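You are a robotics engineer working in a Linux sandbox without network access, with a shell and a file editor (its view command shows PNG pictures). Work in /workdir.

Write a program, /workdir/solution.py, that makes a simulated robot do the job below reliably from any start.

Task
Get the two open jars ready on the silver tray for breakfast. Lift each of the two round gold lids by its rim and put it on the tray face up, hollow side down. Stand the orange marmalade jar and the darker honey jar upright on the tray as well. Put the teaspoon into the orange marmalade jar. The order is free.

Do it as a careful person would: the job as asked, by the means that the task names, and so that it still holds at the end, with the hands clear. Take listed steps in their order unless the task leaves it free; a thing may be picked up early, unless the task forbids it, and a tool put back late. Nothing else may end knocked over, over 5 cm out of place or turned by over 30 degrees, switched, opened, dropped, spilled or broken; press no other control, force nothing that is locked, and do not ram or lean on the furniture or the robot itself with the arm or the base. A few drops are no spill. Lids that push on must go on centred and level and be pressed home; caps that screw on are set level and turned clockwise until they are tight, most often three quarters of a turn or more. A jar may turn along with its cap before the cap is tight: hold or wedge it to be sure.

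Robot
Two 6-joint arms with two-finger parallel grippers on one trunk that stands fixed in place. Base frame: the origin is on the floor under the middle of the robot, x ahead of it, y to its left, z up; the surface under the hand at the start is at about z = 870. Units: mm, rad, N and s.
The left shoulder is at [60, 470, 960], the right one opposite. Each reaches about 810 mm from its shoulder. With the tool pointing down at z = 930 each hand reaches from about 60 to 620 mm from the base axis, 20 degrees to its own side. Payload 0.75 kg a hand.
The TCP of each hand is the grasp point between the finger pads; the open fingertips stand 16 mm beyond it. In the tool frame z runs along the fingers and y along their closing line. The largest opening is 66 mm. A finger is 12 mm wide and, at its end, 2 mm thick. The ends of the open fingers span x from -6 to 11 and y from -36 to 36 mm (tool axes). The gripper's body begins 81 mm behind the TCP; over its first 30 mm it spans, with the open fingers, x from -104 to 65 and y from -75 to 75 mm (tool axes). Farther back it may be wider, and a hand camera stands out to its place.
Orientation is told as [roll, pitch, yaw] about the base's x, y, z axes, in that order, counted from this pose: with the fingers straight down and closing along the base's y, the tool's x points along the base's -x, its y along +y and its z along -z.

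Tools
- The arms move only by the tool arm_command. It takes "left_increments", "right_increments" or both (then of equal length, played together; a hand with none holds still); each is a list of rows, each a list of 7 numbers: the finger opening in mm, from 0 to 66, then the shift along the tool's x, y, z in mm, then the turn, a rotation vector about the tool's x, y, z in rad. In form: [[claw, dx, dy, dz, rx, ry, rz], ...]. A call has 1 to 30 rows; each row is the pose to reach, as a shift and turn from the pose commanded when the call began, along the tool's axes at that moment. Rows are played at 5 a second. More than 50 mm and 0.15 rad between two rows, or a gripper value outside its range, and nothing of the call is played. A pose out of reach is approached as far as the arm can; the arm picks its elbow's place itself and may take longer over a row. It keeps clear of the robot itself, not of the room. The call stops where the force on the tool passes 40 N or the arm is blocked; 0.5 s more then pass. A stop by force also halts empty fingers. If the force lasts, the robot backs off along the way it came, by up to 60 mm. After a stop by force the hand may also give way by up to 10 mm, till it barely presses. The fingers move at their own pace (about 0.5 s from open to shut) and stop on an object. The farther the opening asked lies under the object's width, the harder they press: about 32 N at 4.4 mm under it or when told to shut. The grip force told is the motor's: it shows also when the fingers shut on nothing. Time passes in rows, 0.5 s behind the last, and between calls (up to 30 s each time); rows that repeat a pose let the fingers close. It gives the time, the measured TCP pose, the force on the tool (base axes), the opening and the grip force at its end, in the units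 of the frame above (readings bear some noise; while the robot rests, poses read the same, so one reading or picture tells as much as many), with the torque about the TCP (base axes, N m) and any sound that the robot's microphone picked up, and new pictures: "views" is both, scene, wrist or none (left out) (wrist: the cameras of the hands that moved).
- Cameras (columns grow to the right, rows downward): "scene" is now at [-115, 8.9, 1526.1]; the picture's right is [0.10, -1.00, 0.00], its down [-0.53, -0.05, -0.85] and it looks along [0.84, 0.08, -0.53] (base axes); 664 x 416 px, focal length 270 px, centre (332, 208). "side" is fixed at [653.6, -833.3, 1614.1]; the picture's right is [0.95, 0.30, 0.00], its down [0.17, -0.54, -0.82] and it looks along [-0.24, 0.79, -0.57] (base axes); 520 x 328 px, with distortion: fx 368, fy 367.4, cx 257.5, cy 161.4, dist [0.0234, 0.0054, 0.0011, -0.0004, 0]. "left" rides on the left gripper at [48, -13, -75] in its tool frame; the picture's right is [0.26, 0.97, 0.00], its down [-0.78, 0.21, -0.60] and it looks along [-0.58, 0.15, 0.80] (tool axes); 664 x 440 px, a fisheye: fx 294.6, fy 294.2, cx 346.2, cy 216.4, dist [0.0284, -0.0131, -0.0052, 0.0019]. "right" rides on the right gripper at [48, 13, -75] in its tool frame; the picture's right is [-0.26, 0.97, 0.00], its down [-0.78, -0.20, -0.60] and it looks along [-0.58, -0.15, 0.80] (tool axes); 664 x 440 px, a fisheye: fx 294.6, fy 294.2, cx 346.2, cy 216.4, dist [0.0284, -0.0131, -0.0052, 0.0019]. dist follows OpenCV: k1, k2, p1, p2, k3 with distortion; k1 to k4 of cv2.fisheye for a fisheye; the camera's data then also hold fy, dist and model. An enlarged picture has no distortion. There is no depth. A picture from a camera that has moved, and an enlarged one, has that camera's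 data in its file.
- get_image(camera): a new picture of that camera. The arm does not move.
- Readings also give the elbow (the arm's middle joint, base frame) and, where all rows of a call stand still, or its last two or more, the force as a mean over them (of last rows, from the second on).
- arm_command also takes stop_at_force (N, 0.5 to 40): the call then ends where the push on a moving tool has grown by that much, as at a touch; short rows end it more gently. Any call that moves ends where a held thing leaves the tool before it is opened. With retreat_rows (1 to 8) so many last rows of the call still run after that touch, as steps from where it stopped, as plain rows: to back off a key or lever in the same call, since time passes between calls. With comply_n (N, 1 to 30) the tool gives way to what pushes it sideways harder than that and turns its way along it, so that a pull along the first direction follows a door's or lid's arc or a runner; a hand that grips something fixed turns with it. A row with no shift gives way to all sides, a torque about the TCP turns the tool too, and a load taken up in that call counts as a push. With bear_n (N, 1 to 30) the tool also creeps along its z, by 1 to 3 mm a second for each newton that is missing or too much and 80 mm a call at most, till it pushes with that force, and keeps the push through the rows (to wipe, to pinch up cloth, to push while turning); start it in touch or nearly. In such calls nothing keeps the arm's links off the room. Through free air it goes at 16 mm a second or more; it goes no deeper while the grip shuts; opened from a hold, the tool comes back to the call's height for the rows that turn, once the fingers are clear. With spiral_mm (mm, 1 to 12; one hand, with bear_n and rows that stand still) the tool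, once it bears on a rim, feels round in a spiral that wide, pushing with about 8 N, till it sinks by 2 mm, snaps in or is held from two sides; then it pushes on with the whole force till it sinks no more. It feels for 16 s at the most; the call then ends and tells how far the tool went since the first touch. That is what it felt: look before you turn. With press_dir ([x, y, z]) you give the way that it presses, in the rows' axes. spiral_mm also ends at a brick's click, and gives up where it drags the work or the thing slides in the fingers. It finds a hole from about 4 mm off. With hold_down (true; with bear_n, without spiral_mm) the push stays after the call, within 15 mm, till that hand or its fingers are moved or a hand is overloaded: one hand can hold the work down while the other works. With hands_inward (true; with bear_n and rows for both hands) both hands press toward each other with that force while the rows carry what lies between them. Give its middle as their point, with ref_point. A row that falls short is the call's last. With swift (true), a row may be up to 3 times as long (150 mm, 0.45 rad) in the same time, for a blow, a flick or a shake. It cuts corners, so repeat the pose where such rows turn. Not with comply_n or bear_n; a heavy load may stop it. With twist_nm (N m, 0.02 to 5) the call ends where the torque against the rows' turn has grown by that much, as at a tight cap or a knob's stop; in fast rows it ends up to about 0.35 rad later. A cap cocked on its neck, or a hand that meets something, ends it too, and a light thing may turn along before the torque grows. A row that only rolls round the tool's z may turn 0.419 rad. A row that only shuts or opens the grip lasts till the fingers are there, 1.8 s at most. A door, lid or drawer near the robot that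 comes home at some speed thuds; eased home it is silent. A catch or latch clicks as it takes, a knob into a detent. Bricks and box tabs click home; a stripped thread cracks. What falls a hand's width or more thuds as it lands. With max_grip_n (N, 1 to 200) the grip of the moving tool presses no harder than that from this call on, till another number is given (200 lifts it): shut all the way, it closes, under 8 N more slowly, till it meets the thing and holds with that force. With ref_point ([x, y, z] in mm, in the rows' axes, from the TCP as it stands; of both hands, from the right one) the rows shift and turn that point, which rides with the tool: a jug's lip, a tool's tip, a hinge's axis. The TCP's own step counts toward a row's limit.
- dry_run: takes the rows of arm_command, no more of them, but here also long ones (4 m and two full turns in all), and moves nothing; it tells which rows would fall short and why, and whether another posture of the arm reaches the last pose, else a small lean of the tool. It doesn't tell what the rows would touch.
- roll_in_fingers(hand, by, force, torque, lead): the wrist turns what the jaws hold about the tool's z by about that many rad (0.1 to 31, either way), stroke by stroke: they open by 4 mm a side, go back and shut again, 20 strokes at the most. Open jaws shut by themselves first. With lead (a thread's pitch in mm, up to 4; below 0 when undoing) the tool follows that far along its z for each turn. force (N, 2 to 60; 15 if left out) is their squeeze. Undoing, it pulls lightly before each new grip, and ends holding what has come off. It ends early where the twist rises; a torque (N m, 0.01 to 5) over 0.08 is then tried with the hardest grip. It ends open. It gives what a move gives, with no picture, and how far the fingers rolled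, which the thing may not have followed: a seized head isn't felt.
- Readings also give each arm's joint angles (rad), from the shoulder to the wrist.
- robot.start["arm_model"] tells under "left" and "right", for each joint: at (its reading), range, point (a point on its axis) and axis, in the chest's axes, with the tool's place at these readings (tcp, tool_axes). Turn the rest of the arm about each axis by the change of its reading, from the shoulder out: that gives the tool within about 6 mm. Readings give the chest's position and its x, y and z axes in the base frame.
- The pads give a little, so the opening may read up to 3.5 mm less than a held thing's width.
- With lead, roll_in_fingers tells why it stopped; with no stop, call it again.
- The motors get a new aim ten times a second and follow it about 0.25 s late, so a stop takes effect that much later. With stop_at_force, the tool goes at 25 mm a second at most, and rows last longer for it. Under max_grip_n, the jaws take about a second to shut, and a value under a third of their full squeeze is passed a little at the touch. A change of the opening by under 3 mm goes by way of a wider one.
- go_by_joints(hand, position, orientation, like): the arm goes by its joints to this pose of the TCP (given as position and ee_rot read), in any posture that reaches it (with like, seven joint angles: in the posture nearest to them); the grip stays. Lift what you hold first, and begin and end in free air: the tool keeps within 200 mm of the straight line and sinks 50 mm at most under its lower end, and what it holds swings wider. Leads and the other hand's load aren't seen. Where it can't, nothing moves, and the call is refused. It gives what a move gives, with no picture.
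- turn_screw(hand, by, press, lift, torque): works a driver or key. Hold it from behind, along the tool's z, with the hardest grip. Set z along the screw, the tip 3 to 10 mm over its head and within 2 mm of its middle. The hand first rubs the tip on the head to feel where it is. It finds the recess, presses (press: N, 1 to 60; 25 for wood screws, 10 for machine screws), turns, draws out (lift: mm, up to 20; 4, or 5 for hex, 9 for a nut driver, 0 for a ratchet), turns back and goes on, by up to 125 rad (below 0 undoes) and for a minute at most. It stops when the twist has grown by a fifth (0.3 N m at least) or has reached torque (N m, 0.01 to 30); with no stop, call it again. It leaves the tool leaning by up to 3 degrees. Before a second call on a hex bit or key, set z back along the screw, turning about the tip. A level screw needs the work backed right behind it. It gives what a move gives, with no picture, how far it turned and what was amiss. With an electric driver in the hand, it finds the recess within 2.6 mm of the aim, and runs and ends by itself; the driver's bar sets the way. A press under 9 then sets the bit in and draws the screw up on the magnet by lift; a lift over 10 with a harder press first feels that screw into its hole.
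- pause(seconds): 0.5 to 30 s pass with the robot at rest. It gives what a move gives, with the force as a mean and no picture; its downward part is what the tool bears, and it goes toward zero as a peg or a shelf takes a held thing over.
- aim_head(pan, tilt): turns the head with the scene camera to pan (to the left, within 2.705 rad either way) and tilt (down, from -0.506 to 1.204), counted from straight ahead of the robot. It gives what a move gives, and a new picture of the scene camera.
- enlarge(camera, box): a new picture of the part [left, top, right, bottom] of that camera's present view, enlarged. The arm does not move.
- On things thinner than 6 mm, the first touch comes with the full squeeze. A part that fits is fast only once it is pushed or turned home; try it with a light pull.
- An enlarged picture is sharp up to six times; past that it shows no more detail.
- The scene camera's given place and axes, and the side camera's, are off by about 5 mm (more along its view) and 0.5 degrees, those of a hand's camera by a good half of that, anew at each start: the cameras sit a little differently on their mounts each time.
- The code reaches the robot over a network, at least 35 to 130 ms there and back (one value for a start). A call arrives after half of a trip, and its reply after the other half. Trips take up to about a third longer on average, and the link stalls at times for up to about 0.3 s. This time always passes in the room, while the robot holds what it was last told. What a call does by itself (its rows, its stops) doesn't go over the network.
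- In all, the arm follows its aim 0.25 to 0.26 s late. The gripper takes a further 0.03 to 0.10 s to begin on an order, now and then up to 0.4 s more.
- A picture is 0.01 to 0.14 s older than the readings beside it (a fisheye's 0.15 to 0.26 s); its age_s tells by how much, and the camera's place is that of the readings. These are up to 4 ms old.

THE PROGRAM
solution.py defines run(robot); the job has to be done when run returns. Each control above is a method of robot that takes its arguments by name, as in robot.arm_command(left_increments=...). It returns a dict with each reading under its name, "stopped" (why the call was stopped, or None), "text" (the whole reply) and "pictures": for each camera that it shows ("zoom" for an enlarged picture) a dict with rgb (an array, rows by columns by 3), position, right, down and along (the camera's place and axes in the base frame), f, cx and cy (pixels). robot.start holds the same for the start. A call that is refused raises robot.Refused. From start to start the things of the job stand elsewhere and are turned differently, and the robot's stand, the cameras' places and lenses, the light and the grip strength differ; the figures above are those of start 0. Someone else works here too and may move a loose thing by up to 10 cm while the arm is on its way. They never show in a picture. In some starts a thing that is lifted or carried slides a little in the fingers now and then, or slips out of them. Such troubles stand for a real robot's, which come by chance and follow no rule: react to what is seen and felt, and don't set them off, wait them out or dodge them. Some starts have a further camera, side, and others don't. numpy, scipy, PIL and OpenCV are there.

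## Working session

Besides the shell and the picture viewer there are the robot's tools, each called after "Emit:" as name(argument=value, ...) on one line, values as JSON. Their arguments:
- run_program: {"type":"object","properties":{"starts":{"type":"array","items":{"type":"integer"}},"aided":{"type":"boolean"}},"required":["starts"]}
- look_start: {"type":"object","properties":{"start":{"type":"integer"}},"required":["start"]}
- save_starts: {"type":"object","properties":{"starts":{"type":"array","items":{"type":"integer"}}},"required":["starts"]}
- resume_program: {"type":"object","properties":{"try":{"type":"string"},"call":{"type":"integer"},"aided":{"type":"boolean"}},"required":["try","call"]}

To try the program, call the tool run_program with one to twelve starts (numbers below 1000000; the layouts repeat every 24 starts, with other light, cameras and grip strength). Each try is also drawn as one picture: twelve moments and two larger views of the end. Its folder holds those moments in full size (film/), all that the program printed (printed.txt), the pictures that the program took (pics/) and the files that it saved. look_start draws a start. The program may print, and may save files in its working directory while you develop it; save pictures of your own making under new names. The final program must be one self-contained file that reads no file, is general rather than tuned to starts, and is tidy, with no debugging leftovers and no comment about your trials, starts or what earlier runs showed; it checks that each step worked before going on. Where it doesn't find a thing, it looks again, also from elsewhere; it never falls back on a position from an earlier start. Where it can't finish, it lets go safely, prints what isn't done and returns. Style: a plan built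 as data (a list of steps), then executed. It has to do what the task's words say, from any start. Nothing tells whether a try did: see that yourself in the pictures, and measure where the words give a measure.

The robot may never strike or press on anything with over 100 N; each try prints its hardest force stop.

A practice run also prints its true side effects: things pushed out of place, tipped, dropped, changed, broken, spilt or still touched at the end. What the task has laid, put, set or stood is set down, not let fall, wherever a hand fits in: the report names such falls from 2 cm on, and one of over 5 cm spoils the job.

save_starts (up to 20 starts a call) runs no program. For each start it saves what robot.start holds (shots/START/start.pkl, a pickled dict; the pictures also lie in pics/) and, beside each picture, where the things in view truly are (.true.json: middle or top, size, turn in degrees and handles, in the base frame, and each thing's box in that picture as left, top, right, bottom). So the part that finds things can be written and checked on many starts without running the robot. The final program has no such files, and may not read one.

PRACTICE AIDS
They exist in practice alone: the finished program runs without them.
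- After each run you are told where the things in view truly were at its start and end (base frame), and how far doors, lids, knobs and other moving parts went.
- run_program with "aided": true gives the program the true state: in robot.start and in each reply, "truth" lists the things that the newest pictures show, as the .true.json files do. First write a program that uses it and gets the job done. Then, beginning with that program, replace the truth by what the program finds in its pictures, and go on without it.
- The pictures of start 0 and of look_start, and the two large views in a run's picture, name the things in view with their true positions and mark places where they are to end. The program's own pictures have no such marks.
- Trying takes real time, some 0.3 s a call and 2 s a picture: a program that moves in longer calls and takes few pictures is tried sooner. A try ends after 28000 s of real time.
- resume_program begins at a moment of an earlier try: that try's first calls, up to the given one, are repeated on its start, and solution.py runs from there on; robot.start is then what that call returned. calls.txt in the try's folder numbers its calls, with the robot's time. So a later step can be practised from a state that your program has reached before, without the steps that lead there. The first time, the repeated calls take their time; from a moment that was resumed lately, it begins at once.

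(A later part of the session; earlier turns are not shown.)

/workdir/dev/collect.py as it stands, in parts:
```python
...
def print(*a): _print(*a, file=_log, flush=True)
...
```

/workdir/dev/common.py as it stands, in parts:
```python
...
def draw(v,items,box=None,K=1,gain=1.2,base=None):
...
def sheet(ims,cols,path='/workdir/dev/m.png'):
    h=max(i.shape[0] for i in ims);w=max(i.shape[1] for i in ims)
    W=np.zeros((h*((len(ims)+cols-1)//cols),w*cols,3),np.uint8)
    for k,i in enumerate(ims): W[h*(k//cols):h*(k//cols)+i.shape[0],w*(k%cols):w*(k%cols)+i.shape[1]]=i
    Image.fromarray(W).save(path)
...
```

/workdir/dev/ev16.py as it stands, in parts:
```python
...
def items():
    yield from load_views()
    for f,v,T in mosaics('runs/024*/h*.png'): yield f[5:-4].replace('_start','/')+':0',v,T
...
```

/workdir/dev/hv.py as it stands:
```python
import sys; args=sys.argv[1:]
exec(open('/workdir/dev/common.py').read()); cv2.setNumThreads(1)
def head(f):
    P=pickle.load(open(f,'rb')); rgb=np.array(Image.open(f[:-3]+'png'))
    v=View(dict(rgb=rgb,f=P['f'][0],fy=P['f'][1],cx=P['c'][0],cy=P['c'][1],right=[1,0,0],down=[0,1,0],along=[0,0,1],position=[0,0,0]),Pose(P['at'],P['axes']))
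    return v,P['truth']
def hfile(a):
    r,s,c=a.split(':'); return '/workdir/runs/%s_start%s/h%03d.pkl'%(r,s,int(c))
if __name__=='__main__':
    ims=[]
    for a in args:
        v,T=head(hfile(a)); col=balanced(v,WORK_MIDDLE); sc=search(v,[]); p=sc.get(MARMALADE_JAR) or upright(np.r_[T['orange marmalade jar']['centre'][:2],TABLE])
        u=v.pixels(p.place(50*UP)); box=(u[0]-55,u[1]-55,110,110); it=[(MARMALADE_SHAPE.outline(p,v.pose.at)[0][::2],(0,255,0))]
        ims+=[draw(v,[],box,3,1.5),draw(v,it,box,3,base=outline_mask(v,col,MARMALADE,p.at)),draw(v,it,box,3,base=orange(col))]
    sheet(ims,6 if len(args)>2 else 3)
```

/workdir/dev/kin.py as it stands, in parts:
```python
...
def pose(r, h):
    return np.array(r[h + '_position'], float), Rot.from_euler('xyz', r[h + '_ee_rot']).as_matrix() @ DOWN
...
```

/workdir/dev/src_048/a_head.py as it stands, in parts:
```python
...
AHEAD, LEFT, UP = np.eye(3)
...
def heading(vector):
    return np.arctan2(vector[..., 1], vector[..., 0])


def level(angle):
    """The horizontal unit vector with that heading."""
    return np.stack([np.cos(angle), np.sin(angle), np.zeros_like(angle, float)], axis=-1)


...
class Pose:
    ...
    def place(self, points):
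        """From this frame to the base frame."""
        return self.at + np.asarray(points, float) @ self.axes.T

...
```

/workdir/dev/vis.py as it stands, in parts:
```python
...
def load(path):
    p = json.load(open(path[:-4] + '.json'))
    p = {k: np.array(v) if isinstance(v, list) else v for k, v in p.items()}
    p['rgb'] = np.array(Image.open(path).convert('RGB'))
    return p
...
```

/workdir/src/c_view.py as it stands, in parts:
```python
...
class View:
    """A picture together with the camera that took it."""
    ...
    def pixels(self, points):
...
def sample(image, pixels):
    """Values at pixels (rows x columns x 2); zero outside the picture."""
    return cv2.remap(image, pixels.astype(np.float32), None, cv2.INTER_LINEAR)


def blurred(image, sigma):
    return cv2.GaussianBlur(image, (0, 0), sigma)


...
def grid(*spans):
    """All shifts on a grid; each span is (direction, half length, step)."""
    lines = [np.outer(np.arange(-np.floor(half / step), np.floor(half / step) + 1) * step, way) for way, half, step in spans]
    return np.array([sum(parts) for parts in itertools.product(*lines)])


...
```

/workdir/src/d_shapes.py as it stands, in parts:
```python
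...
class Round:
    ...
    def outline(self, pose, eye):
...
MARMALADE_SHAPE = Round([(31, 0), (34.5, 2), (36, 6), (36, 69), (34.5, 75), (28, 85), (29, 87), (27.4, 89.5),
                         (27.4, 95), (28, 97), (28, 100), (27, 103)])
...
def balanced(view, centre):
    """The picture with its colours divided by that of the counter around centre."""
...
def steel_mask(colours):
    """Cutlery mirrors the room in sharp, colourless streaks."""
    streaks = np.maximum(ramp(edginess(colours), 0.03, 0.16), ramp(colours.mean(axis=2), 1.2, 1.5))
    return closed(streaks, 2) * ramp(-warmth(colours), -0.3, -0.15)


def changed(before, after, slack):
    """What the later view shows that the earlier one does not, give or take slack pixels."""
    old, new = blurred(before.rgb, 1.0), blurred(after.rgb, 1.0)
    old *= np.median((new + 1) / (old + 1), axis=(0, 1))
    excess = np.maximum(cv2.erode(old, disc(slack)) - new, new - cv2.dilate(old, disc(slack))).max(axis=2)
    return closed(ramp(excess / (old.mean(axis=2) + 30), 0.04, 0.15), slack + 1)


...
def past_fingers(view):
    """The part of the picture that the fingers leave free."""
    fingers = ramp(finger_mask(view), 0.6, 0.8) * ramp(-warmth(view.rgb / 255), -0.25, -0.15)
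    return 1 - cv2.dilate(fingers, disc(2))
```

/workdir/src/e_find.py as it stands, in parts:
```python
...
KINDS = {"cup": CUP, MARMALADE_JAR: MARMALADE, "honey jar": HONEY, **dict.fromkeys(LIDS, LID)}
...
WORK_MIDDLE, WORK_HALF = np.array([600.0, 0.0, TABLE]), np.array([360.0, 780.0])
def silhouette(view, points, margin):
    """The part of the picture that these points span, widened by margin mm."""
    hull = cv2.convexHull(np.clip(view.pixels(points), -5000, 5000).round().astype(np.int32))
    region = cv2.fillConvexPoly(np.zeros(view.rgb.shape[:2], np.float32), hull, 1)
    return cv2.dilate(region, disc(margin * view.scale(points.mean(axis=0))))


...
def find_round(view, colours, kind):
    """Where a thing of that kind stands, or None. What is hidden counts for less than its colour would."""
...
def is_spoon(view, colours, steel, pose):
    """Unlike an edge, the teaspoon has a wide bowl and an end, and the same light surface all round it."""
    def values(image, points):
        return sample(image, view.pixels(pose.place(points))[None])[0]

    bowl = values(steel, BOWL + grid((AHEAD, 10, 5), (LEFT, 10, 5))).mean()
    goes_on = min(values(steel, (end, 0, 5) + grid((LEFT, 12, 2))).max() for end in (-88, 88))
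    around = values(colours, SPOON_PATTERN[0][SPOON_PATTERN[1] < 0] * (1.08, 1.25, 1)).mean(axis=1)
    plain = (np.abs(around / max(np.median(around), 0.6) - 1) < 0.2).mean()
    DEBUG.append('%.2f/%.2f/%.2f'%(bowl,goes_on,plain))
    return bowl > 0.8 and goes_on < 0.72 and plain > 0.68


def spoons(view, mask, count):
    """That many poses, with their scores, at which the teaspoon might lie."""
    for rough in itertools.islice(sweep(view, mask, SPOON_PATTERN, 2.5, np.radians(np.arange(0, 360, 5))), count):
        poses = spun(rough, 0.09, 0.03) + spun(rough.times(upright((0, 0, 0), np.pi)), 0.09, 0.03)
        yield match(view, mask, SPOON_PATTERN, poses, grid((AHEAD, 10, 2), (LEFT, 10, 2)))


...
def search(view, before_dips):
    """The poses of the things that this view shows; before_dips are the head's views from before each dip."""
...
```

View /workdir/dev/m.png

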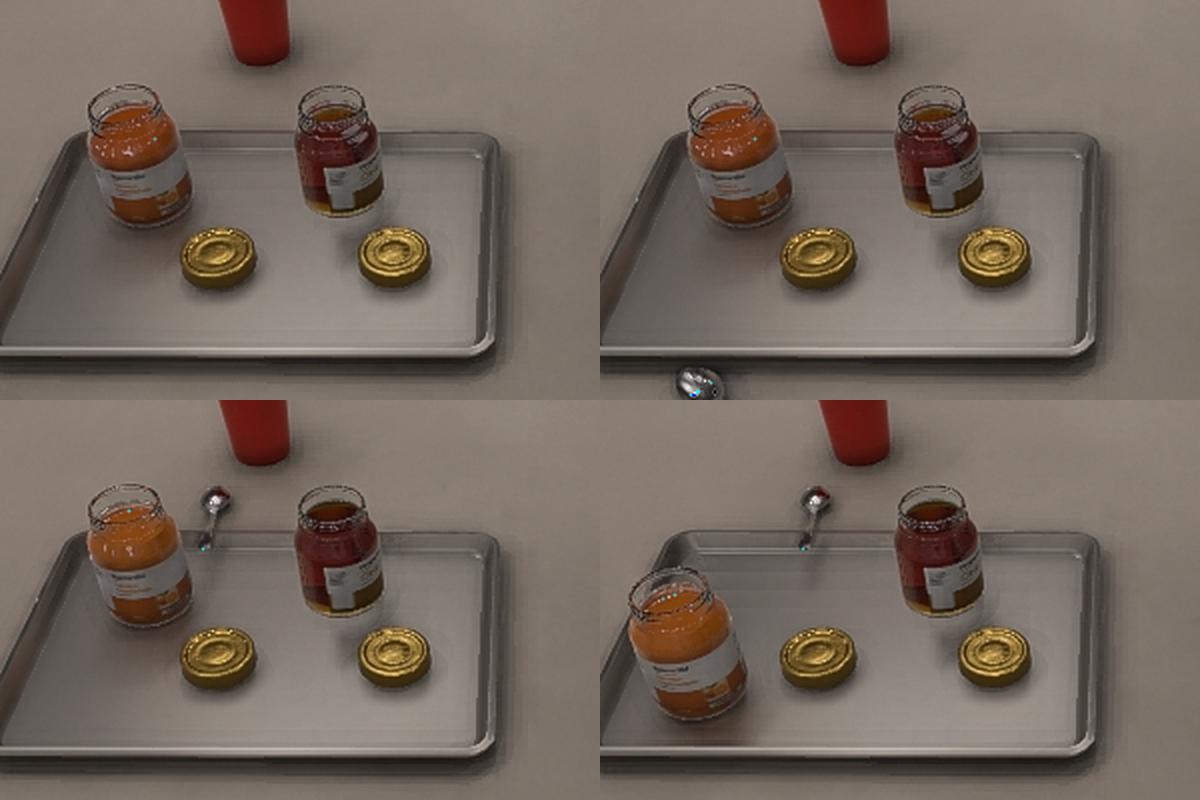

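```bash
cd /workdir && sed -n 1,30p dev/ev44.py; ls dev/*.py | wc -l; cat dev/common.py 2>/dev/null | head -40
```

```text
import sys; args=sys.argv[1:]; sys.argv=['x']; __name__='x'; A=args
exec(open('/workdir/dev/hv.py').read()); args=A
def dips(pats=('04[5-8]*','05*')):
  for pat in pats:
    for r in sorted(glob.glob('/workdir/runs/'+pat)):
        if not os.path.exists(r+'/log.txt'): continue
        calls=[int(l.split()[0]) for l in open(r+'/log.txt') if 'STEP teaspoon' in l]
        hs=[(int(f[-7:-4]),f) for f in sorted(glob.glob(r+'/h[0-9]*.pkl')) if abs(heading(pickle.load(open(f,'rb'))['axes'][:,2]))<0.1]
        for c in calls:
            b=[f for k,f in hs if k<=c]; a=[f for k,f in hs if k>c]
            if a and b:
                (vb,_),(va,T)=head(b[-1]),head(a[0])
                if 'teaspoon' in T: yield r.split('/')[-1].replace('_start',':')+':'+a[0][-7:-4],vb,va,T
if True:
    out=[]
    for tag,vb,va,T in dips():
        w=copy.copy(va); col=balanced(va,WORK_MIDDLE); jar=find_round(w,col,MARMALADE)
        if not jar: print(tag,'no jar'); continue
        DEBUG.clear(); handle_shows(va,vb,jar); inside=T['teaspoon']['centre'][2]>925
        u=va.pixels(jar.place(100*UP)).astype(int); x0,y0=max(u[0]-90,0),max(u[1]-90,0); vs=[]
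        for v in (vb,va):
            vs.append(v.__dict__|dict(rgb=v.rgb[y0:y0+180,x0:x0+180].copy(),usable=v.usable[y0:y0+180,x0:x0+180].copy(),middle=v.middle-(x0,y0),pose=(v.pose.at,v.pose.axes)))
        out.append((tag,vs,jar.at,inside)); print(tag,int(inside),DEBUG[0],end=' | ')
    pickle.dump(out,open('/workdir/dev/dipcrops.pkl','wb'))
94
import sys,pickle,glob,os,time
DEBUG=[]
for f in sorted(glob.glob('/workdir/src/[a-z]_*.py')): exec(compile(open(f).read(),f,'exec'))
from PIL import Image
np.set_printoptions(precision=1,suppress=True,linewidth=200)
def draw(v,items,box=None,K=1,gain=1.2,base=None):
    im=np.clip(v.rgb*gain,0,255).astype(np.uint8) if base is None else np.repeat((base*200).astype(np.uint8)[...,None],3,2)
    im=cv2.resize(im,None,fx=K,fy=K,interpolation=cv2.INTER_CUBIC)
    for pts,col in items:
        for u in (v.pixels(pts)+.5)*K-.5:
            if np.all(np.abs(u)<5000): cv2.circle(im,(int(u[0]*16),int(u[1]*16)),12,col,-1,cv2.LINE_AA,4)
    if box is not None:
        im=np.pad(im,((600,600),(600,600),(0,0)))[600+int(box[1]*K):600+int(box[1]*K)+int(box[3]*K),600+int(box[0]*K):600+int(box[0]*K)+int(box[2]*K)]
    return im
def sheet(ims,cols,path='/workdir/dev/m.png'):
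    h=max(i.shape[0] for i in ims);w=max(i.shape[1] for i in ims)
    W=np.zeros((h*((len(ims)+cols-1)//cols),w*cols,3),np.uint8)
    for k,i in enumerate(ims): W[h*(k//cols):h*(k//cols)+i.shape[0],w*(k%cols):w*(k%cols)+i.shape[1]]=i
    Image.fromarray(W).save(path)
def calib(pic,pose,width=66):
    v=View(pic); v.pose=pose.holding(v.pose); I=upright([0,0,0]); F=finger_mask(v); o=finger_outline(width)
    p,sc=seek(v,F,o,I,grid(([1,0,0],10,1),([0,1,0],10,1),([0,0,1],9,3)),2)
    f=fit(v,F,o,p,I,v.pose.at,[3,3,3,.005,.005,.005],5)
    return f.pose.holding(v.pose),f
```

```bash
cd /workdir && cat dev/hv.py | head -20; cat > dev/ev46.py <<'E'
import sys; args=sys.argv[1:]; sys.argv=['x']; __name__='x'; A=args
exec(open('/workdir/dev/hv.py').read()); args=A
# score of find_fallen_spoon where the spoon did not change between the two views
for r in sorted(glob.glob('/workdir/runs/051*')):
    hs=[f for f in sorted(glob.glob(r+'/h[0-9]*.pkl')) if abs(heading(pickle.load(open(f,'rb'))['axes'][:,2]))<0.1]
    V=[head(f)[0] for f in hs]; out=[]
    for a,b in ((-2,-1),(-3,-2),(-4,-2),(-3,-1)):
        w=copy.copy(V[b]); col=balanced(w,WORK_MIDDLE)
        for name,kind in KINDS.items():
            p=find_round(w,col,kind)
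            if p: w.usable=w.usable*(1-silhouette(w,kind.shape.outline(p,w.pose.at)[0],8))
        m=steel_mask(col)*changed(V[a],w,1)
        p,s=next(spoons(w,blurred(m,0.7),1)); p2,s2=next(spoons(w,blurred(m*w.usable,0.7),1))
        out.append('%.2f/%.2f'%(s,s2))
    print(r[-8:],*out,flush=True)
E
time python dev/ev46.py
```

```text
import sys; args=sys.argv[1:]
exec(open('/workdir/dev/common.py').read()); cv2.setNumThreads(1)
def head(f):
    P=pickle.load(open(f,'rb')); rgb=np.array(Image.open(f[:-3]+'png'))
    v=View(dict(rgb=rgb,f=P['f'][0],fy=P['f'][1],cx=P['c'][0],cy=P['c'][1],right=[1,0,0],down=[0,1,0],along=[0,0,1],position=[0,0,0]),Pose(P['at'],P['axes']))
    return v,P['truth']
def hfile(a):
    r,s,c=a.split(':'); return '/workdir/runs/%s_start%s/h%03d.pkl'%(r,s,int(c))
if __name__=='__main__':
    ims=[]
    for a in args:
        v,T=head(hfile(a)); col=balanced(v,WORK_MIDDLE); sc=search(v,[]); p=sc.get(MARMALADE_JAR) or upright(np.r_[T['orange marmalade jar']['centre'][:2],TABLE])
        u=v.pixels(p.place(50*UP)); box=(u[0]-55,u[1]-55,110,110); it=[(MARMALADE_SHAPE.outline(p,v.pose.at)[0][::2],(0,255,0))]
        ims+=[draw(v,[],box,3,1.5),draw(v,it,box,3,base=outline_mask(v,col,MARMALADE,p.at)),draw(v,it,box,3,base=orange(col))]
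    sheet(ims,6 if len(args)>2 else 3)
start100 0.12/0.06 0.38/0.38 0.38/0.38 0.12/0.09
start105 0.63/0.40 0.17/0.01 0.32/0.05 0.63/0.40
start106 0.49/0.25 0.34/0.03 0.41/0.03 0.50/0.25
start107 0.60/0.28 0.40/0.02 0.39/0.11 0.60/0.28
start108 0.72/0.48 0.34/0.05 0.35/0.06 0.72/0.48
start109 0.71/0.40 0.20/0.07 0.20/0.07 0.71/0.40
start110 0.73/0.36 0.38/0.01 0.38/0.03 0.73/0.36
start111 0.32/0.31 0.39/0.39 0.39/0.39 0.37/0.37
start112 0.63/0.12 0.20/0.08 0.20/0.08 0.63/0.12
start113 0.46/0.14 0.36/0.09 0.36/0.09 0.41/0.14
_start96 0.46/0.34 0.35/0.02 0.35/0.09 0.46/0.34
_start98 0.58/0.37 0.35/0.33 0.34/0.08 0.60/0.38
real	2m44.114s
user	3m4.150s
sys	0m3.378s
```

```bash
cd /workdir && cat > dev/dips3.py <<'E'
import sys,glob,re,numpy as np
np.set_printoptions(precision=1,suppress=True,sign=' ',linewidth=200)
X=[]
for r in sorted(sum((glob.glob('/workdir/runs/%s_start*'%a) for a in sys.argv[1:]),[])):
    L=open(r+'/log.txt').read().split('\n'); out=[]; indip=False
    def tr(l):
        m=re.search(r'true \[(\S+), (\S+)\] foot \[(\S+), (\S+)\] tilt (\S+) yaw (\S+)',l); return np.array([float(x) for x in m.groups()]) if m else None
    for l in L:
        if 'STEP' in l: indip='teaspoon' in l; hand=l.split()[4]
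        if not indip: continue
        if 'sight marm' in l and tr(l) is not None:
            jar=tr(l); tilt=[float(x) for x in re.search(r'tilt \[(.*?)\]',l)[1].split()]; b=np.arctan2(jar[1]-(470 if hand=='left' else -470),jar[0]-60); R=np.array([[np.cos(b),-np.sin(b)],[np.sin(b),np.cos(b)]])
        if 'pair' in l: out=[]; st=float(re.search(r'tilt (-?\d+)',l)[1])
        if ('pair' in l or 'look dip' in l) and tr(l) is not None: out.append(((tr(l)[:2]-jar[:2])@R))
        if 'dip err' in l: q=eval(re.search(r'q (\[.*\])',l)[1])
    if len(out)==4:
        s=np.sign(q[5]); X.append([s,hand=='left',*tilt,st,*np.array(out).T.ravel()])
X=np.array(X); print(len(X),'apparent tilt mean',X[:,2:4].mean(0),'sd',X[:,2:4].std(0),'spoon tilt',X[:,4].mean(),X[:,4].std())
for k in range(5,9):
    A=np.c_[np.ones(len(X)),X[:,:4],X[:,4]-X[:,4].mean()]; c=np.linalg.lstsq(A,X[:,k],rcond=None)[0]
    print('radial',k-5,'mean %.1f sd %.1f'%(X[:,k].mean(),X[:,k].std()),'const twist left pitch roll spoontilt',c,'resid %.1f'%(X[:,k]-A@c).std())
for k in range(9,13):
    A=np.c_[np.ones(len(X)),X[:,:4],X[:,4]-X[:,4].mean()]; c=np.linalg.lstsq(A,X[:,k],rcond=None)[0]
    print('lateral',k-9,'mean %.1f sd %.1f'%(X[:,k].mean(),X[:,k].std()),'const twist left pitch roll spoontilt',c,'resid %.1f'%(X[:,k]-A@c).std())
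E
python dev/dips3.py 038 039 045 047 048 050; grep -h -A16 'pair' runs/050_start95/log.txt | cut -c1-200
```

```text
59 apparent tilt mean [ 0.1 -0.3] sd [ 2.1  2.3] spoon tilt 74.62711864406779 2.4556976645796382
radial 0 mean 21.9 sd 4.5 const twist left pitch roll spoontilt [21.7  1.4  0.2 -0.7  0.2 -0.1] resid 4.0
radial 1 mean 16.6 sd 9.0 const twist left pitch roll spoontilt [19.3  1.2 -3.6 -1.4 -0.5 -2. ] resid 6.5
radial 2 mean 9.8 sd 7.6 const twist left pitch roll spoontilt [12.3  1.1 -3.2 -1.4 -0.4 -1.3] resid 5.9
radial 3 mean 5.6 sd 8.0 const twist left pitch roll spoontilt [ 7.4  1.3 -2.4 -2.1 -0.3 -0.7] resid 6.1
lateral 0 mean 2.0 sd 13.6 const twist left pitch roll spoontilt [-4.9 12.1  7.2  0.  -0.3  0.3] resid 4.7
lateral 1 mean 3.2 sd 14.3 const twist left pitch roll spoontilt [-6.1 11.8  9.8 -0.  -1.1  0.4] resid 5.5
lateral 2 mean 2.1 sd 10.1 const twist left pitch roll spoontilt [-6.1  6.3  8.8 -0.  -1.3  0.2] resid 5.6
lateral 3 mean 1.9 sd 9.7 const twist left pitch roll spoontilt [-6.8  1.5  9.6 -0.1 -2.2  0.1] resid 6.4
154   307   pair 1.00 tilt 73 [ 3. -0. 16.] true [557.0, -72.0] foot [1008.0, 1149.0] tilt 74 yaw 172.0
155   309   dip err [-0.   2.6 -0.8] deg [ 0.2 -0.   0.1] w 7.9 F [27.2  0.7  2.7] q [-0.81, 0.72, 0.82, 0.0, 0.28, 2.97]
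155   309   look dip true [560.0, -70.0] foot [980.0, 1120.0] tilt 74 yaw 172.0
156   309   below 0.84 area 586
157   311   dip err [ 0.6 -0.7 -0.8] deg [ 0.1  0.1 -0. ] w 7.9 F [29.3  1.   2. ] q [-0.82, 0.69, 0.99, -0.0, 0.14, 2.97]
157   311   look dip true [549.0, -69.0] foot [947.0, 1087.0] tilt 74 yaw 171.0
158   314 MOVED orange marmalade jar [527.0, -65.0, 925.0] -> [533.0, -65.0, 926.0] yaw 55.0 -> 57.0 tilt 2
158   314   dip err [ 0.6 -2.1  3.6] deg [ 0.2 -0.3 -0.2] w 7.9 F [ 1.7 -0.8  5.4] q [-0.82, 0.72, 1.15, 0.0, -0.06, 2.97]
158   314   look dip true [545.0, -66.0] foot [883.0, 1023.0] tilt 74 yaw 172.0
159   316 MOVED orange marmalade jar [533.0, -65.0, 926.0] -> [537.0, -65.0, 925.0] yaw 57.0 -> 56.0 tilt 0
162   321   look spoon left true [543.0, -66.0] foot [873.0, 1014.0] tilt 74 yaw 167.0
168   335 scene tea [542. -62.] hon [ 626. -161.][5. 3.] sec [458. -74.][3. 4.] fir [ 505. -155.][3. 3.] tra [ 588. -122.][1. 3.] mar [542. -62.][5. 3.] cup [851. -59.] 0.98 /0.65/1.0 0.85 /0.76/1.0 0
```

```bash
cd /workdir && cat > dev/dips4.py <<'E'
import sys; args=sys.argv[1:]
exec(open('/workdir/dev/common.py').read()); cv2.setNumThreads(1)
import re
def mk(rgb,cam,pose):
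    return View(dict(rgb=rgb,f=cam[0][0],fy=cam[0][1],cx=cam[1][0],cy=cam[1][1],model='fisheye',dist=cam[2],right=[1,0,0],down=[0,1,0],along=[0,0,1],position=[0,0,0]),Pose(*pose))
def cases(runs):
  for r in sorted(sum((glob.glob('/workdir/runs/%s_start*'%a) for a in runs),[])):
    L=open(r+'/log.txt').read().split('\n'); out=[]; indip=False; pf=None
    def tr(l):
        m=re.search(r'true \[(\S+), (\S+)\] foot \[(\S+), (\S+)\] tilt (\S+) yaw (\S+)',l); return np.array([float(x) for x in m.groups()]) if m else None
    for l in L:
        if 'STEP' in l: indip='teaspoon' in l; hand=l.split()[4]
        if not indip: continue
        if 'sight marm' in l and tr(l) is not None:
            jar=tr(l); tilt=[float(x) for x in re.search(r'tilt \[(.*?)\]',l)[1].split()]; at=np.array([float(x) for x in re.search(r' at \[(.*?)\]',l)[1].split()])
            b=np.arctan2(jar[1]-(470 if hand=='left' else -470),jar[0]-60); R=np.array([[np.cos(b),-np.sin(b)],[np.sin(b),np.cos(b)]])
        if 'spoon gripped' in l: q0=eval(re.search(r'q (\[.*\])',l)[1])
        if 'pair' in l: out=[]; pf=r+'/p%03d.pkl'%int(l.split()[0])
        if ('pair' in l or 'look dip' in l) and tr(l) is not None: out.append(((tr(l)[:2]-jar[:2])@R))
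        if 'dip err' in l: q=eval(re.search(r'q (\[.*\])',l)[1])
    if len(out)==4 and os.path.exists(pf):
        P=pickle.load(open(pf,'rb')); s=np.sign(q[5])
        yield dict(tag=r.split('/')[-1],a=mk(P['a'],P['cam'],P['pa']),b=mk(P['b'],P['cam'],P['pb']),hand=hand,s=s,tilt=tilt,at=at,R=R,sw=np.sign(q[0]-q0[0]),lat=np.array(out)[:,1]-s*np.sin(0.17)*np.array([70,70,40,10]),rad=np.array(out)[:,0],tool=Pose(*P['tool']))
if __name__=='__main__':
  X=[]; ims=[]
  for c in cases(args):
    a,b=c['a'],c['b']; free=past_fingers(a)*a.usable
    # points in a plane at the height of the jar's shoulder, round the jar
    pts=c['at']+80*UP+grid((AHEAD,60,2),(LEFT,60,2))
    ga,gb=(blurred(v.rgb,1.0) for v in (a,b)); pa=a.pixels(pts)[None]; w=sample(free,pa)[0]>0.99
    pts=pts[w]; va=sample(ga,a.pixels(pts)[None])[0]
    sh=grid((np.r_[c['R'][:,0],0],10,1),(np.r_[c['R'][:,1],0],12,1))
    vb=sample(gb,b.pixels(pts+sh[:,None])); vb=vb*np.median(va)/np.median(vb)
    cost=np.minimum(np.abs(vb-va).mean(axis=2),20).mean(axis=1); d=sh[cost.argmin()][:2]@c['R']
    X.append([c['hand']=='left',c['sw'],*c['tilt'],*d,*c['lat'],*c['rad']])
    if len(ims)<8: ims+=[draw(v,[(pts[::40],(0,255,0))],(120,120,440,320)) for v in (a,b)]
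  sheet(ims[:6],2); X=np.array(X); print(len(X)); print('shift mean',X[:,4:6].mean(0),'sd',X[:,4:6].std(0))
  for k in range(6,14):
    for cols in ([0,1,2,3],[0,2,3,4,5]):
        A=np.c_[np.ones(len(X)),X[:,cols]]; cc=np.linalg.lstsq(A,X[:,k],rcond=None)[0]
        print('lat' if k<10 else 'rad',(k-6)%4,'sd %.1f'%X[:,k].std(),cols,cc,'resid %.1f'%(X[:,k]-A@cc).std(),end=' | ')
    print()
E
time python dev/dips4.py 045 047 048 050
```

```text
35
shift mean [-0.1 -1.2] sd [4.  2.7]
lat 0 sd 5.8 [0, 1, 2, 3] [-8.5 11.  -0.9  0.5 -0.3] resid 4.4 | lat 0 sd 5.8 [0, 2, 3, 4, 5] [-7.6 10.   0.5 -0.3 -0.1  0.2] resid 4.3 | 
lat 1 sd 7.4 [0, 1, 2, 3] [-7.7 10.9 -0.4  0.3 -1.1] resid 5.5 | lat 1 sd 7.4 [0, 2, 3, 4, 5] [-7.4 10.6  0.3 -1.1 -0.1  0.2] resid 5.4 | 
lat 2 sd 7.6 [0, 1, 2, 3] [-8.4 10.3 -0.1  0.5 -1.3] resid 5.5 | lat 2 sd 7.6 [0, 2, 3, 4, 5] [-8.3 10.3  0.5 -1.3 -0.1  0.1] resid 5.5 | 
lat 3 sd 9.6 [0, 1, 2, 3] [-10.   12.6  -0.8   0.4  -2.2] resid 6.2 | lat 3 sd 9.6 [0, 2, 3, 4, 5] [-9.1 11.6  0.4 -2.2 -0.   0.2] resid 6.2 | 
rad 0 sd 4.7 [0, 1, 2, 3] [20.1  3.2 -2.7 -0.9  0.3] resid 4.0 | rad 0 sd 4.7 [0, 2, 3, 4, 5] [22.7 -0.4 -0.7  0.4 -0.1  0.3] resid 4.3 | 
rad 1 sd 10.6 [0, 1, 2, 3] [17.4 -0.3 -2.7 -3.  -0.9] resid 9.1 | rad 1 sd 10.6 [0, 2, 3, 4, 5] [18.5 -2.6 -3.2 -0.8 -0.8  0.1] resid 8.7 | 
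rad 2 sd 9.1 [0, 1, 2, 3] [10.3  0.6 -3.2 -2.7 -0.6] resid 7.6 | rad 2 sd 9.1 [0, 2, 3, 4, 5] [12.2 -2.7 -2.8 -0.6 -0.7  0.2] resid 7.4 | 
rad 3 sd 9.6 [0, 1, 2, 3] [ 4.3  3.2 -4.4 -3.3 -0.5] resid 7.3 | rad 3 sd 9.6 [0, 2, 3, 4, 5] [ 7.6 -2.  -3.2 -0.4 -0.6  0.3] resid 7.5 | 
real	0m6.296s
user	0m5.693s
sys	0m0.698s
```

View /workdir/dev/m.png

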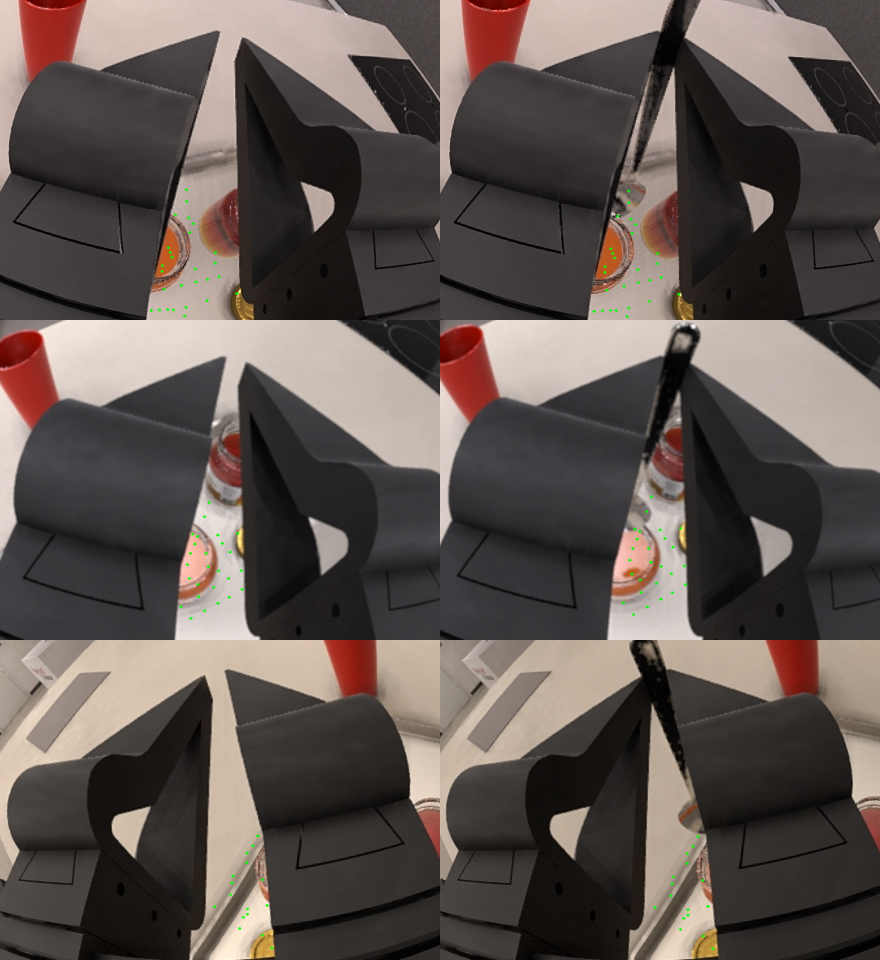

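```bash
cd /workdir && cat > dev/dips5.py <<'E'
__name__='x'
exec(open('/workdir/dev/dips4.py').read())
ims=[]
C=list(cases(args)); C.sort(key=lambda c:c['lat'][2])
for c in C: print(c['tag'],c['hand'],c['s'],c['tilt'],c['lat'])
for c in C[:3]+C[-3:]:
    r='/workdir/runs/'+c['tag']; f=sorted(glob.glob(r+'/s[0-9]*.pkl'))[-1]; S=pickle.load(open(f,'rb'))
    v=mk(cv2.imdecode(S['rgb'],1),S['cam'],S['view']); p=Pose(*S['found']); u=v.pixels(p.place(70*UP))
    ims.append(draw(v,[(MARMALADE_SHAPE.outline(p,v.pose.at)[0][::2],(0,255,0)),(p.place(27*level(np.arange(0,6.3,.2))+103*UP),(0,255,255))],(u[0]-65,u[1]-65,130,130),3))
sheet(ims,3)
E
python dev/dips5.py 045 047 048 050
```

```text
047_start77 right 1.0 [-0.9, -0.1] [-12.6 -13.6 -15.2 -16.8]
050_start101 right 1.0 [-1.2, 0.0] [-13.  -11.5 -14.8 -16.5]
050_start99 right -1.0 [2.5, 3.4] [ -8.  -11.2 -13.3 -16.3]
047_start76 left 1.0 [-2.2, 2.8] [ -1.4 -11.1 -13.2 -12.6]
045_start75 right -1.0 [2.2, 2.8] [ -9.3 -11.2  -9.7 -17. ]
050_start100 left 1.0 [-2.7, 2.8] [-0.9 -4.9 -7.6 -7.8]
050_start104 left 1.0 [0.2, 1.6] [ 0.5 -3.9 -7.4 -9.3]
048_start76 left 1.0 [-0.9, 2.9] [-1.4 -2.5 -5.6 -7.9]
045_start74 right -1.0 [5.6, 1.0] [ 1.2 -2.5 -3.6 -5.7]
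048_start93 left -1.0 [-0.0, -0.5] [-2.  -1.6 -3.1 -3.9]
047_start82 left -1.0 [-1.2, 2.2] [-4.  -3.5 -2.2 -5.5]
045_start80 left 1.0 [1.3, 1.4] [-1.5  2.3 -1.9 -5.1]
048_start91 left 1.0 [-1.4, 1.5] [ 1.3  0.4  0.2 -0.8]
050_start103 left -1.0 [-0.5, 0.6] [ 0.6 -0.2  0.2  0.4]
048_start92 left -1.0 [-0.9, -0.8] [0.7 1.  0.7 3.1]
045_start79 left -1.0 [-2.0, 1.6] [1.4 1.5 0.8 1.5]
050_start97 left -1.0 [-0.5, -3.1] [1.2 3.6 1.8 4. ]
050_start102 left 1.0 [0.8, -1.1] [2.3 4.4 2.2 2.8]
048_start86 left 1.0 [1.7, -2.5] [3.3 2.3 2.6 5.6]
045_start82 left -1.0 [0.6, 1.2] [-5.1  3.7  3.1 -2.9]
048_start85 left 1.0 [1.0, 0.3] [1.5 4.8 3.2 2.7]
045_start81 left 1.0 [1.7, -2.2] [-0.6  1.8  3.2  3.5]
045_start78 left 1.0 [-1.4, -1.0] [3.5 2.1 3.4 4.9]
048_start84 right -1.0 [-0.9, -1.6] [-1.6  2.3  4.1  7.6]
045_start73 left -1.0 [-1.7, -4.6] [-0.2  5.7  4.5  8.8]
050_start105 left 1.0 [-0.6, -0.7] [2.  5.5 5.2 6. ]
048_start87 left -1.0 [-1.1, -1.7] [2.4 5.4 5.5 6.3]
045_start83 left -1.0 [-2.4, -3.4] [1.4 7.  5.8 6.8]
050_start96 left 1.0 [4.1, -3.6] [ 4.2  5.   6.3 11.7]
047_start73 left -1.0 [-1.3, -2.8] [1.4 8.1 6.6 9.3]
050_start95 left 1.0 [-0.4, -5.2] [ 6.2  9.7  7.2 11.2]
045_start72 left 1.0 [4.5, -3.4] [ 6.7  6.8  9.6 14.3]
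050_start94 left -1.0 [-1.4, -0.7] [ 6.6 11.3 10.  12.9]
048_start90 left -1.0 [-0.7, 1.2] [14.6 13.7 12.5 14.4]
048_start88 left 1.0 [-0.4, 1.5] [15.5 21.6 17.9 18.5]
```

View /workdir/dev/m.png

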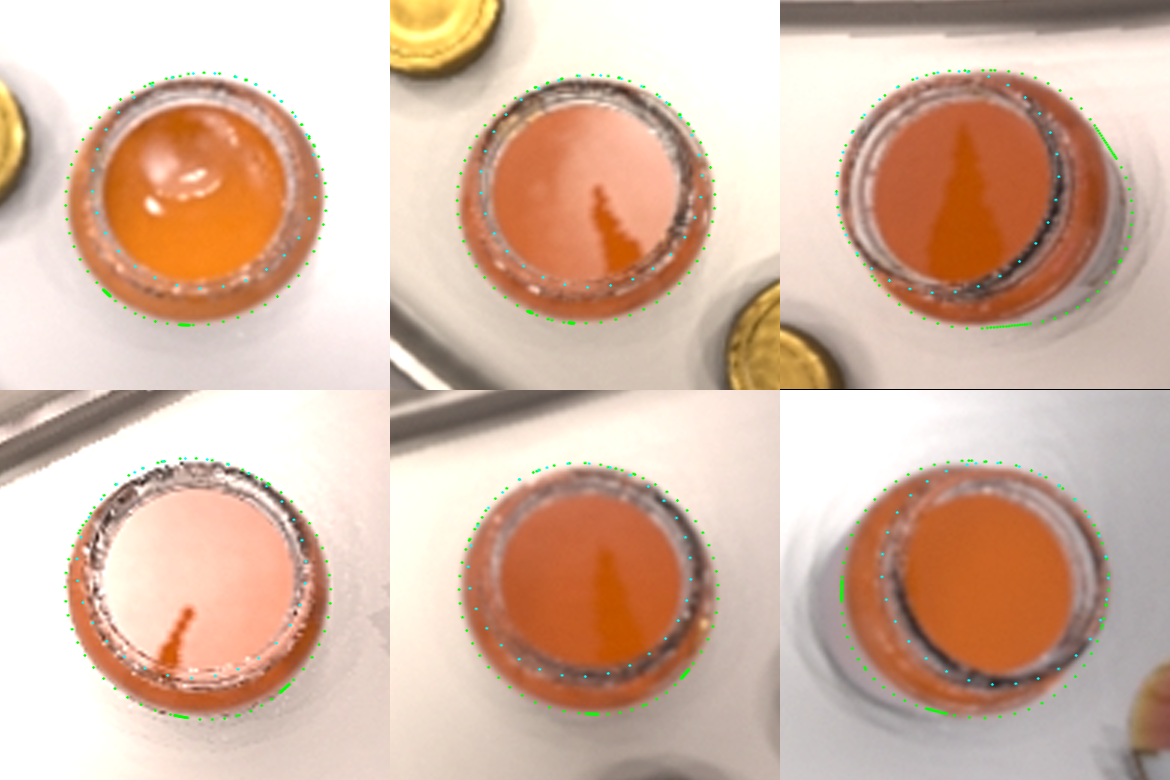

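```bash
cd /workdir && for t in 047_start77 050_start101 050_start99 048_start90 048_start88 050_start103; do echo $t; grep -E -A7 ' pair' runs/$t/log.txt | tail -8 | grep -E 'pair|dip' | cut -c1-140| head -5; grep 'sight marm' runs/$t/log.txt | tail -1 | cut -c1-200; done; python - <<'E'
import glob,re
from PIL import Image
W=Image.new('RGB',(1200,800))
for i,t in enumerate('047_start77 050_start101 050_start99 048_start90 048_start88 050_start103'.split()):
    c=[int(l.split()[0]) for l in open('runs/%s/log.txt'%t) if ' pair' in l][-1]
    W.paste(Image.open('runs/%s/v%03d.jpg'%(t,c)).crop((190,110,510,430)).resize((400,400)),((i%3)*400,(i//3)*400))
W.save('dev/m.png')
E
```

```text
047_start77
180   357   pair 1.25 tilt 75 [ 6.  -1.  15.8] true [558.0, -19.0] foot [1013.0, 1155.0] tilt 77 yaw -117.0
181   360   dip err [ 0.9 -1.8  0.4] deg [-0.  -0.1 -0.2] w 8.4 F [22.5  0.3  2.6] q [0.76, 0.42, 1.34, 0.0, 0.06, 2.97]
181   360   look dip true [554.0, -24.0] foot [986.0, 1127.0] tilt 77 yaw -117.0
183   362   dip err [0.5 2.2 0.3] deg [ 0.2 -0.2  0.1] w 8.4 F [3.  0.7 6.6] q [0.76, 0.42, 1.45, 0.0, -0.06, 2.97]
183   362   look dip true [553.0, -34.0] foot [952.0, 1092.0] tilt 77 yaw -122.0
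158   315  sight marmalade jar sup 0.99 vis 1.00 cov 0.72 at [544.2 -35.6 882.1] moved [2.3 0.3 0.9] tilt [-0.9 -0.1] mount 1.00 true [536.0, -38.0] foot [874.0, 977.0] tilt 0 yaw 172.0
050_start101
156   294   pair 0.68 tilt 72 [ 6.   0.  16.1] true [527.0, -63.0] foot [1014.0, 1153.0] tilt 73 yaw -122.0
157   296   dip err [ 0.4  1.5 -0.5] deg [-0.1  0.2  0.1] w 8.3 F [ 2.5 -0.7  5.9] q [0.75, 0.28, 1.55, 0.0, -0.02, 2.97]
157   296   look dip true [527.0, -61.0] foot [982.0, 1121.0] tilt 73 yaw -122.0
159   298   dip err [1.1 1.3 0.3] deg [-0.8 -0.2  0.4] w 8.3 F [1.6 3.3 5.6] q [0.74, 0.29, 1.66, -0.0, -0.14, 2.95]
159   298   look dip true [526.0, -73.0] foot [950.0, 1089.0] tilt 72 yaw -125.0
133   252  sight marmalade jar sup 0.99 vis 1.00 cov 0.62 at [515.6 -76.7 882. ] moved [-1.   1.4  1. ] tilt [-1.2  0. ] mount 1.00 true [507.0, -79.0] foot [874.0, 977.0] tilt 0 yaw 168.0
050_start99
210   411   pair 1.14 tilt 78 [ 3. -1. 16.] true [640.0, -283.0] foot [1017.0, 1160.0] tilt 80 yaw 143.0
211   413   dip err [0.8 2.1 0.2] deg [0.1 0.  0. ] w 8.0 F [19.2  0.3  0.9] q [0.33, 0.2, 1.68, 0.0, -0.07, -2.97]
211   413   look dip true [630.0, -290.0] foot [992.0, 1134.0] tilt 80 yaw 143.0
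213   415   dip err [0.9 0.3 0.3] deg [-0. -0. -0.] w 8.0 F [ 3.8 -1.   6.5] q [0.33, 0.22, 1.77, 0.0, -0.18, -2.97]
213   415   look dip true [624.0, -289.0] foot [958.0, 1100.0] tilt 80 yaw 144.0
192   375  sight marmalade jar sup 0.94 vis 1.00 cov 0.83 at [ 606.2 -270.1  872.3] moved [ 0.3  0.7 -0.7] tilt [2.5 3.4] mount 1.00 true [612.0, -272.0] foot [874.0, 977.0] tilt 0 yaw 65.0
048_start90
207   354   pair 1.09 tilt 72 [ 6.   1.  16.1] true [620.0, 220.0] foot [1017.0, 1157.0] tilt 75 yaw 134.0
208   356   dip err [ 0.4 -1.4 -0.5] deg [-0.1  0.  -0.1] w 7.8 F [-0.9 -0.4  4.9] q [-0.45, 0.27, 1.6, 0.0, -0.05, -2.97]
208   356   look dip true [620.0, 219.0] foot [984.0, 1125.0] tilt 75 yaw 133.0
210   358   dip err [ 0.2 -2.   0.7] deg [-0.4 -0.1 -0.1] w 7.8 F [ 2.5 -2.   6.1] q [-0.45, 0.28, 1.7, -0.0, -0.17, -2.98]
210   358   look dip true [614.0, 226.0] foot [952.0, 1093.0] tilt 75 yaw 136.0
174   305  sight marmalade jar sup 0.98 vis 1.00 cov 0.85 at [602.6 226.3 875.5] moved [ 1.6 -0.7 -0. ] tilt [-0.7  1.2] mount 1.00 true [600.0, 226.0] foot [874.0, 977.0] tilt 0 yaw 46.0
048_start88
209   378   pair 1.28 tilt 78 [ 5.9  0.  15.5] true [671.0, 137.0] foot [1020.0, 1163.0] tilt 86 yaw -132.0
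210   381   dip err [ 1.1  1.4 -1.6] deg [0.4 0.2 0. ] w 8.0 F [26.   0.1  1.8] q [-0.5, 0.45, 1.32, 0.0, 0.06, 2.98]
210   381   look dip true [656.0, 153.0] foot [989.0, 1132.0] tilt 86 yaw -131.0
212   383   dip err [-0.2 -2.3  2.8] deg [-0.2 -0.1 -0. ] w 8.0 F [4.7 0.7 7.6] q [-0.51, 0.46, 1.41, -0.0, -0.05, 2.97]
212   383   look dip true [649.0, 147.0] foot [959.0, 1102.0] tilt 87 yaw -128.0
181   335  sight marmalade jar sup 0.83 vis 1.00 cov 0.84 at [635.5 125.9 873. ] moved [ 0.  -1.9  0.1] tilt [-0.4  1.5] mount 1.00 true [636.0, 126.0] foot [874.0, 977.0] tilt 0 yaw -17.0
050_start103
160   302   pair 1.23 tilt 72 [ 3.  1. 16.] true [600.0, -25.0] foot [1014.0, 1156.0] tilt 75 yaw 103.0
161   304   dip err [-0.1 -0.2  0.6] deg [-0.2 -0.1 -0. ] w 8.3 F [-1.3 -0.2  3.5] q [-0.76, 0.72, 0.81, 0.0, 0.28, -2.97]
161   304   look dip true [601.0, -27.0] foot [988.0, 1129.0] tilt 75 yaw 104.0
163   306   dip err [ 0.5 -0.2  0.1] deg [-0.4 -0.1 -0. ] w 8.3 F [29.7 -0.4  1. ] q [-0.76, 0.69, 0.99, 0.0, 0.13, -2.98]
163   306   look dip true [598.0, -17.0] foot [954.0, 1095.0] tilt 75 yaw 105.0
140   268  sight marmalade jar sup 0.99 vis 1.00 cov 0.84 at [587.1  -9.6 882. ] moved [ 0.6 -0.   2.3] tilt [-0.5  0.6] mount 0.98 true [591.0, -2.0] foot [874.0, 977.0] tilt 0 yaw -62.0
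```

View /workdir/dev/m.png

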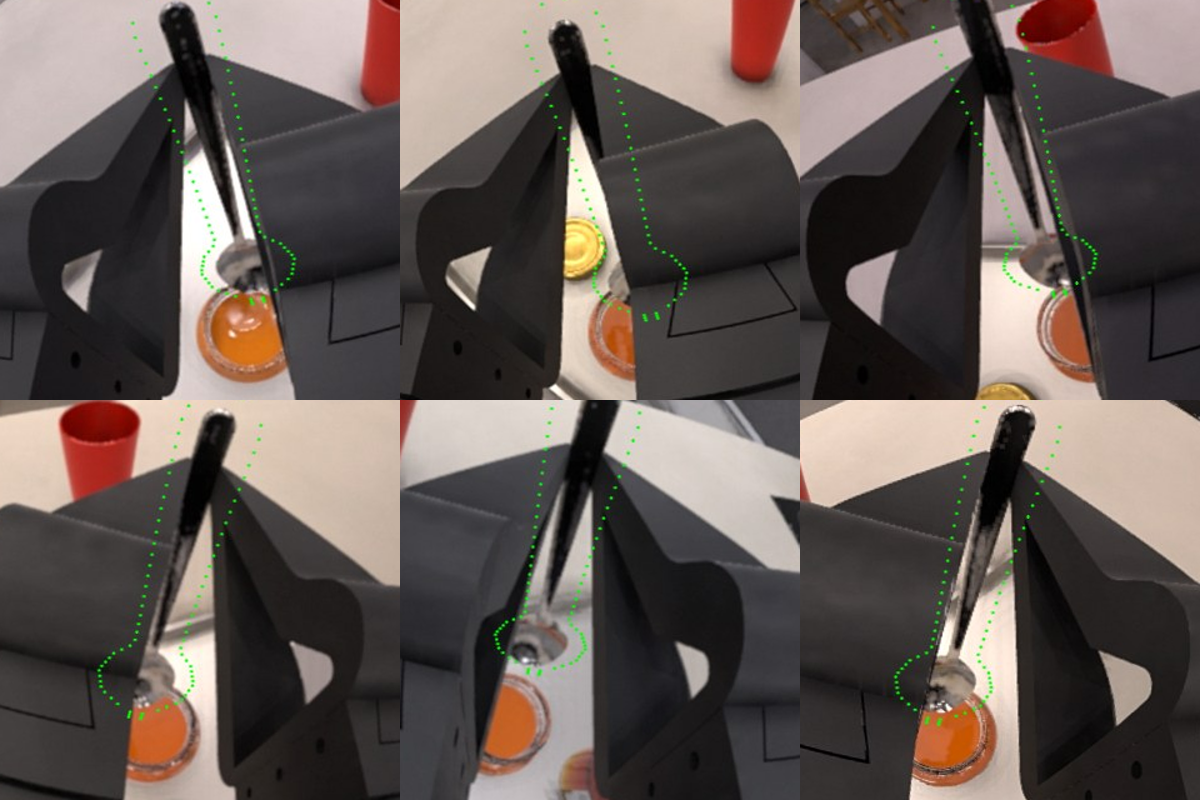

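```bash
cd /workdir && cat > dev/dips3.py <<'E'
import sys,glob,re,numpy as np
np.set_printoptions(precision=1,suppress=True,sign=' ',linewidth=200)
X=[]
for r in sorted(sum((glob.glob('/workdir/runs/%s_start*'%a) for a in sys.argv[1:]),[])):
    L=open(r+'/log.txt').read().split('\n'); out=[]; indip=False
    def tr(l):
        m=re.search(r'true \[(\S+), (\S+)\] foot \[(\S+), (\S+)\] tilt (\S+) yaw (\S+)',l); return np.array([float(x) for x in m.groups()]) if m else None
    for l in L:
        if 'STEP' in l: indip='teaspoon' in l; hand=l.split()[4]
        if not indip: continue
        if 'sight marm' in l and tr(l) is not None:
            jar=tr(l); tilt=[float(x) for x in re.search(r'tilt \[(.*?)\]',l)[1].split()]; b=np.arctan2(jar[1]-(470 if hand=='left' else -470),jar[0]-60); R=np.array([[np.cos(b),-np.sin(b)],[np.sin(b),np.cos(b)]])
        if 'pair' in l: out=[]; st=float(re.search(r'tilt (-?\d+)',l)[1])
        if ('pair' in l or 'look dip' in l) and tr(l) is not None and len(out)<4:
            t=tr(l); ax=np.cos(np.radians(t[4]))*np.array([np.cos(np.radians(t[5])),np.sin(np.radians(t[5]))])
            out.append(((t[:2]+ax*(70,70,43,-30)[len(out)]-jar[:2])@R))
        if 'dip err' in l: q=eval(re.search(r'q (\[.*\])',l)[1])
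    if len(out)==4:
        s=np.sign(q[5]); X.append([s,hand=='left',*tilt,st,*np.array(out).T.ravel()])
X=np.array(X); print(len(X),'apparent tilt mean',X[:,2:4].mean(0),'sd',X[:,2:4].std(0),'spoon tilt',X[:,4].mean(),X[:,4].std())
for k in range(5,13):
    A=np.c_[np.ones(len(X)),X[:,:4],X[:,4]-X[:,4].mean()]; c=np.linalg.lstsq(A,X[:,k],rcond=None)[0]
    print('radial ' if k<9 else 'lateral',(k-5)%4,'mean %.1f sd %.1f max %.1f'%(X[:,k].mean(),X[:,k].std(),np.abs(X[:,k]).max()),'const twist left pitch roll spoontilt',c,'resid %.1f'%(X[:,k]-A@c).std())
E
python dev/dips3.py 038 039 045 047 048 050
```

```text
59 apparent tilt mean [ 0.1 -0.3] sd [ 2.1  2.3] spoon tilt 74.62711864406779 2.4556976645796382
radial  0 mean 10.7 sd 6.1 max 38.6 const twist left pitch roll spoontilt [ 8.9  1.4  2.1  0.   0.4  1.5] resid 4.8
radial  1 mean 5.4 sd 7.2 max 36.1 const twist left pitch roll spoontilt [ 6.7  1.2 -1.7 -0.8 -0.3 -0.4] resid 6.8
radial  2 mean 2.9 sd 6.5 max 32.4 const twist left pitch roll spoontilt [ 4.4  1.1 -2.  -1.  -0.3 -0.3] resid 6.0
radial  3 mean 10.5 sd 9.2 max 43.8 const twist left pitch roll spoontilt [12.7  1.3 -2.8 -2.5 -0.2 -1.4] resid 6.3
lateral 0 mean 0.9 sd 6.7 max 22.6 const twist left pitch roll spoontilt [-5.5  3.6  7.6 -0.5  0.1  0.2] resid 4.4
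lateral 1 mean 2.1 sd 7.9 max 28.6 const twist left pitch roll spoontilt [-6.6  3.3 10.1 -0.5 -0.7  0.3] resid 5.1
lateral 2 mean 1.4 sd 7.3 max 22.5 const twist left pitch roll spoontilt [-6.4  1.3  9.1 -0.4 -1.   0.2] resid 5.2
lateral 3 mean 2.2 sd 11.4 max 23.4 const twist left pitch roll spoontilt [-6.6  4.9  9.3  0.1 -2.5  0.1] resid 6.8
```

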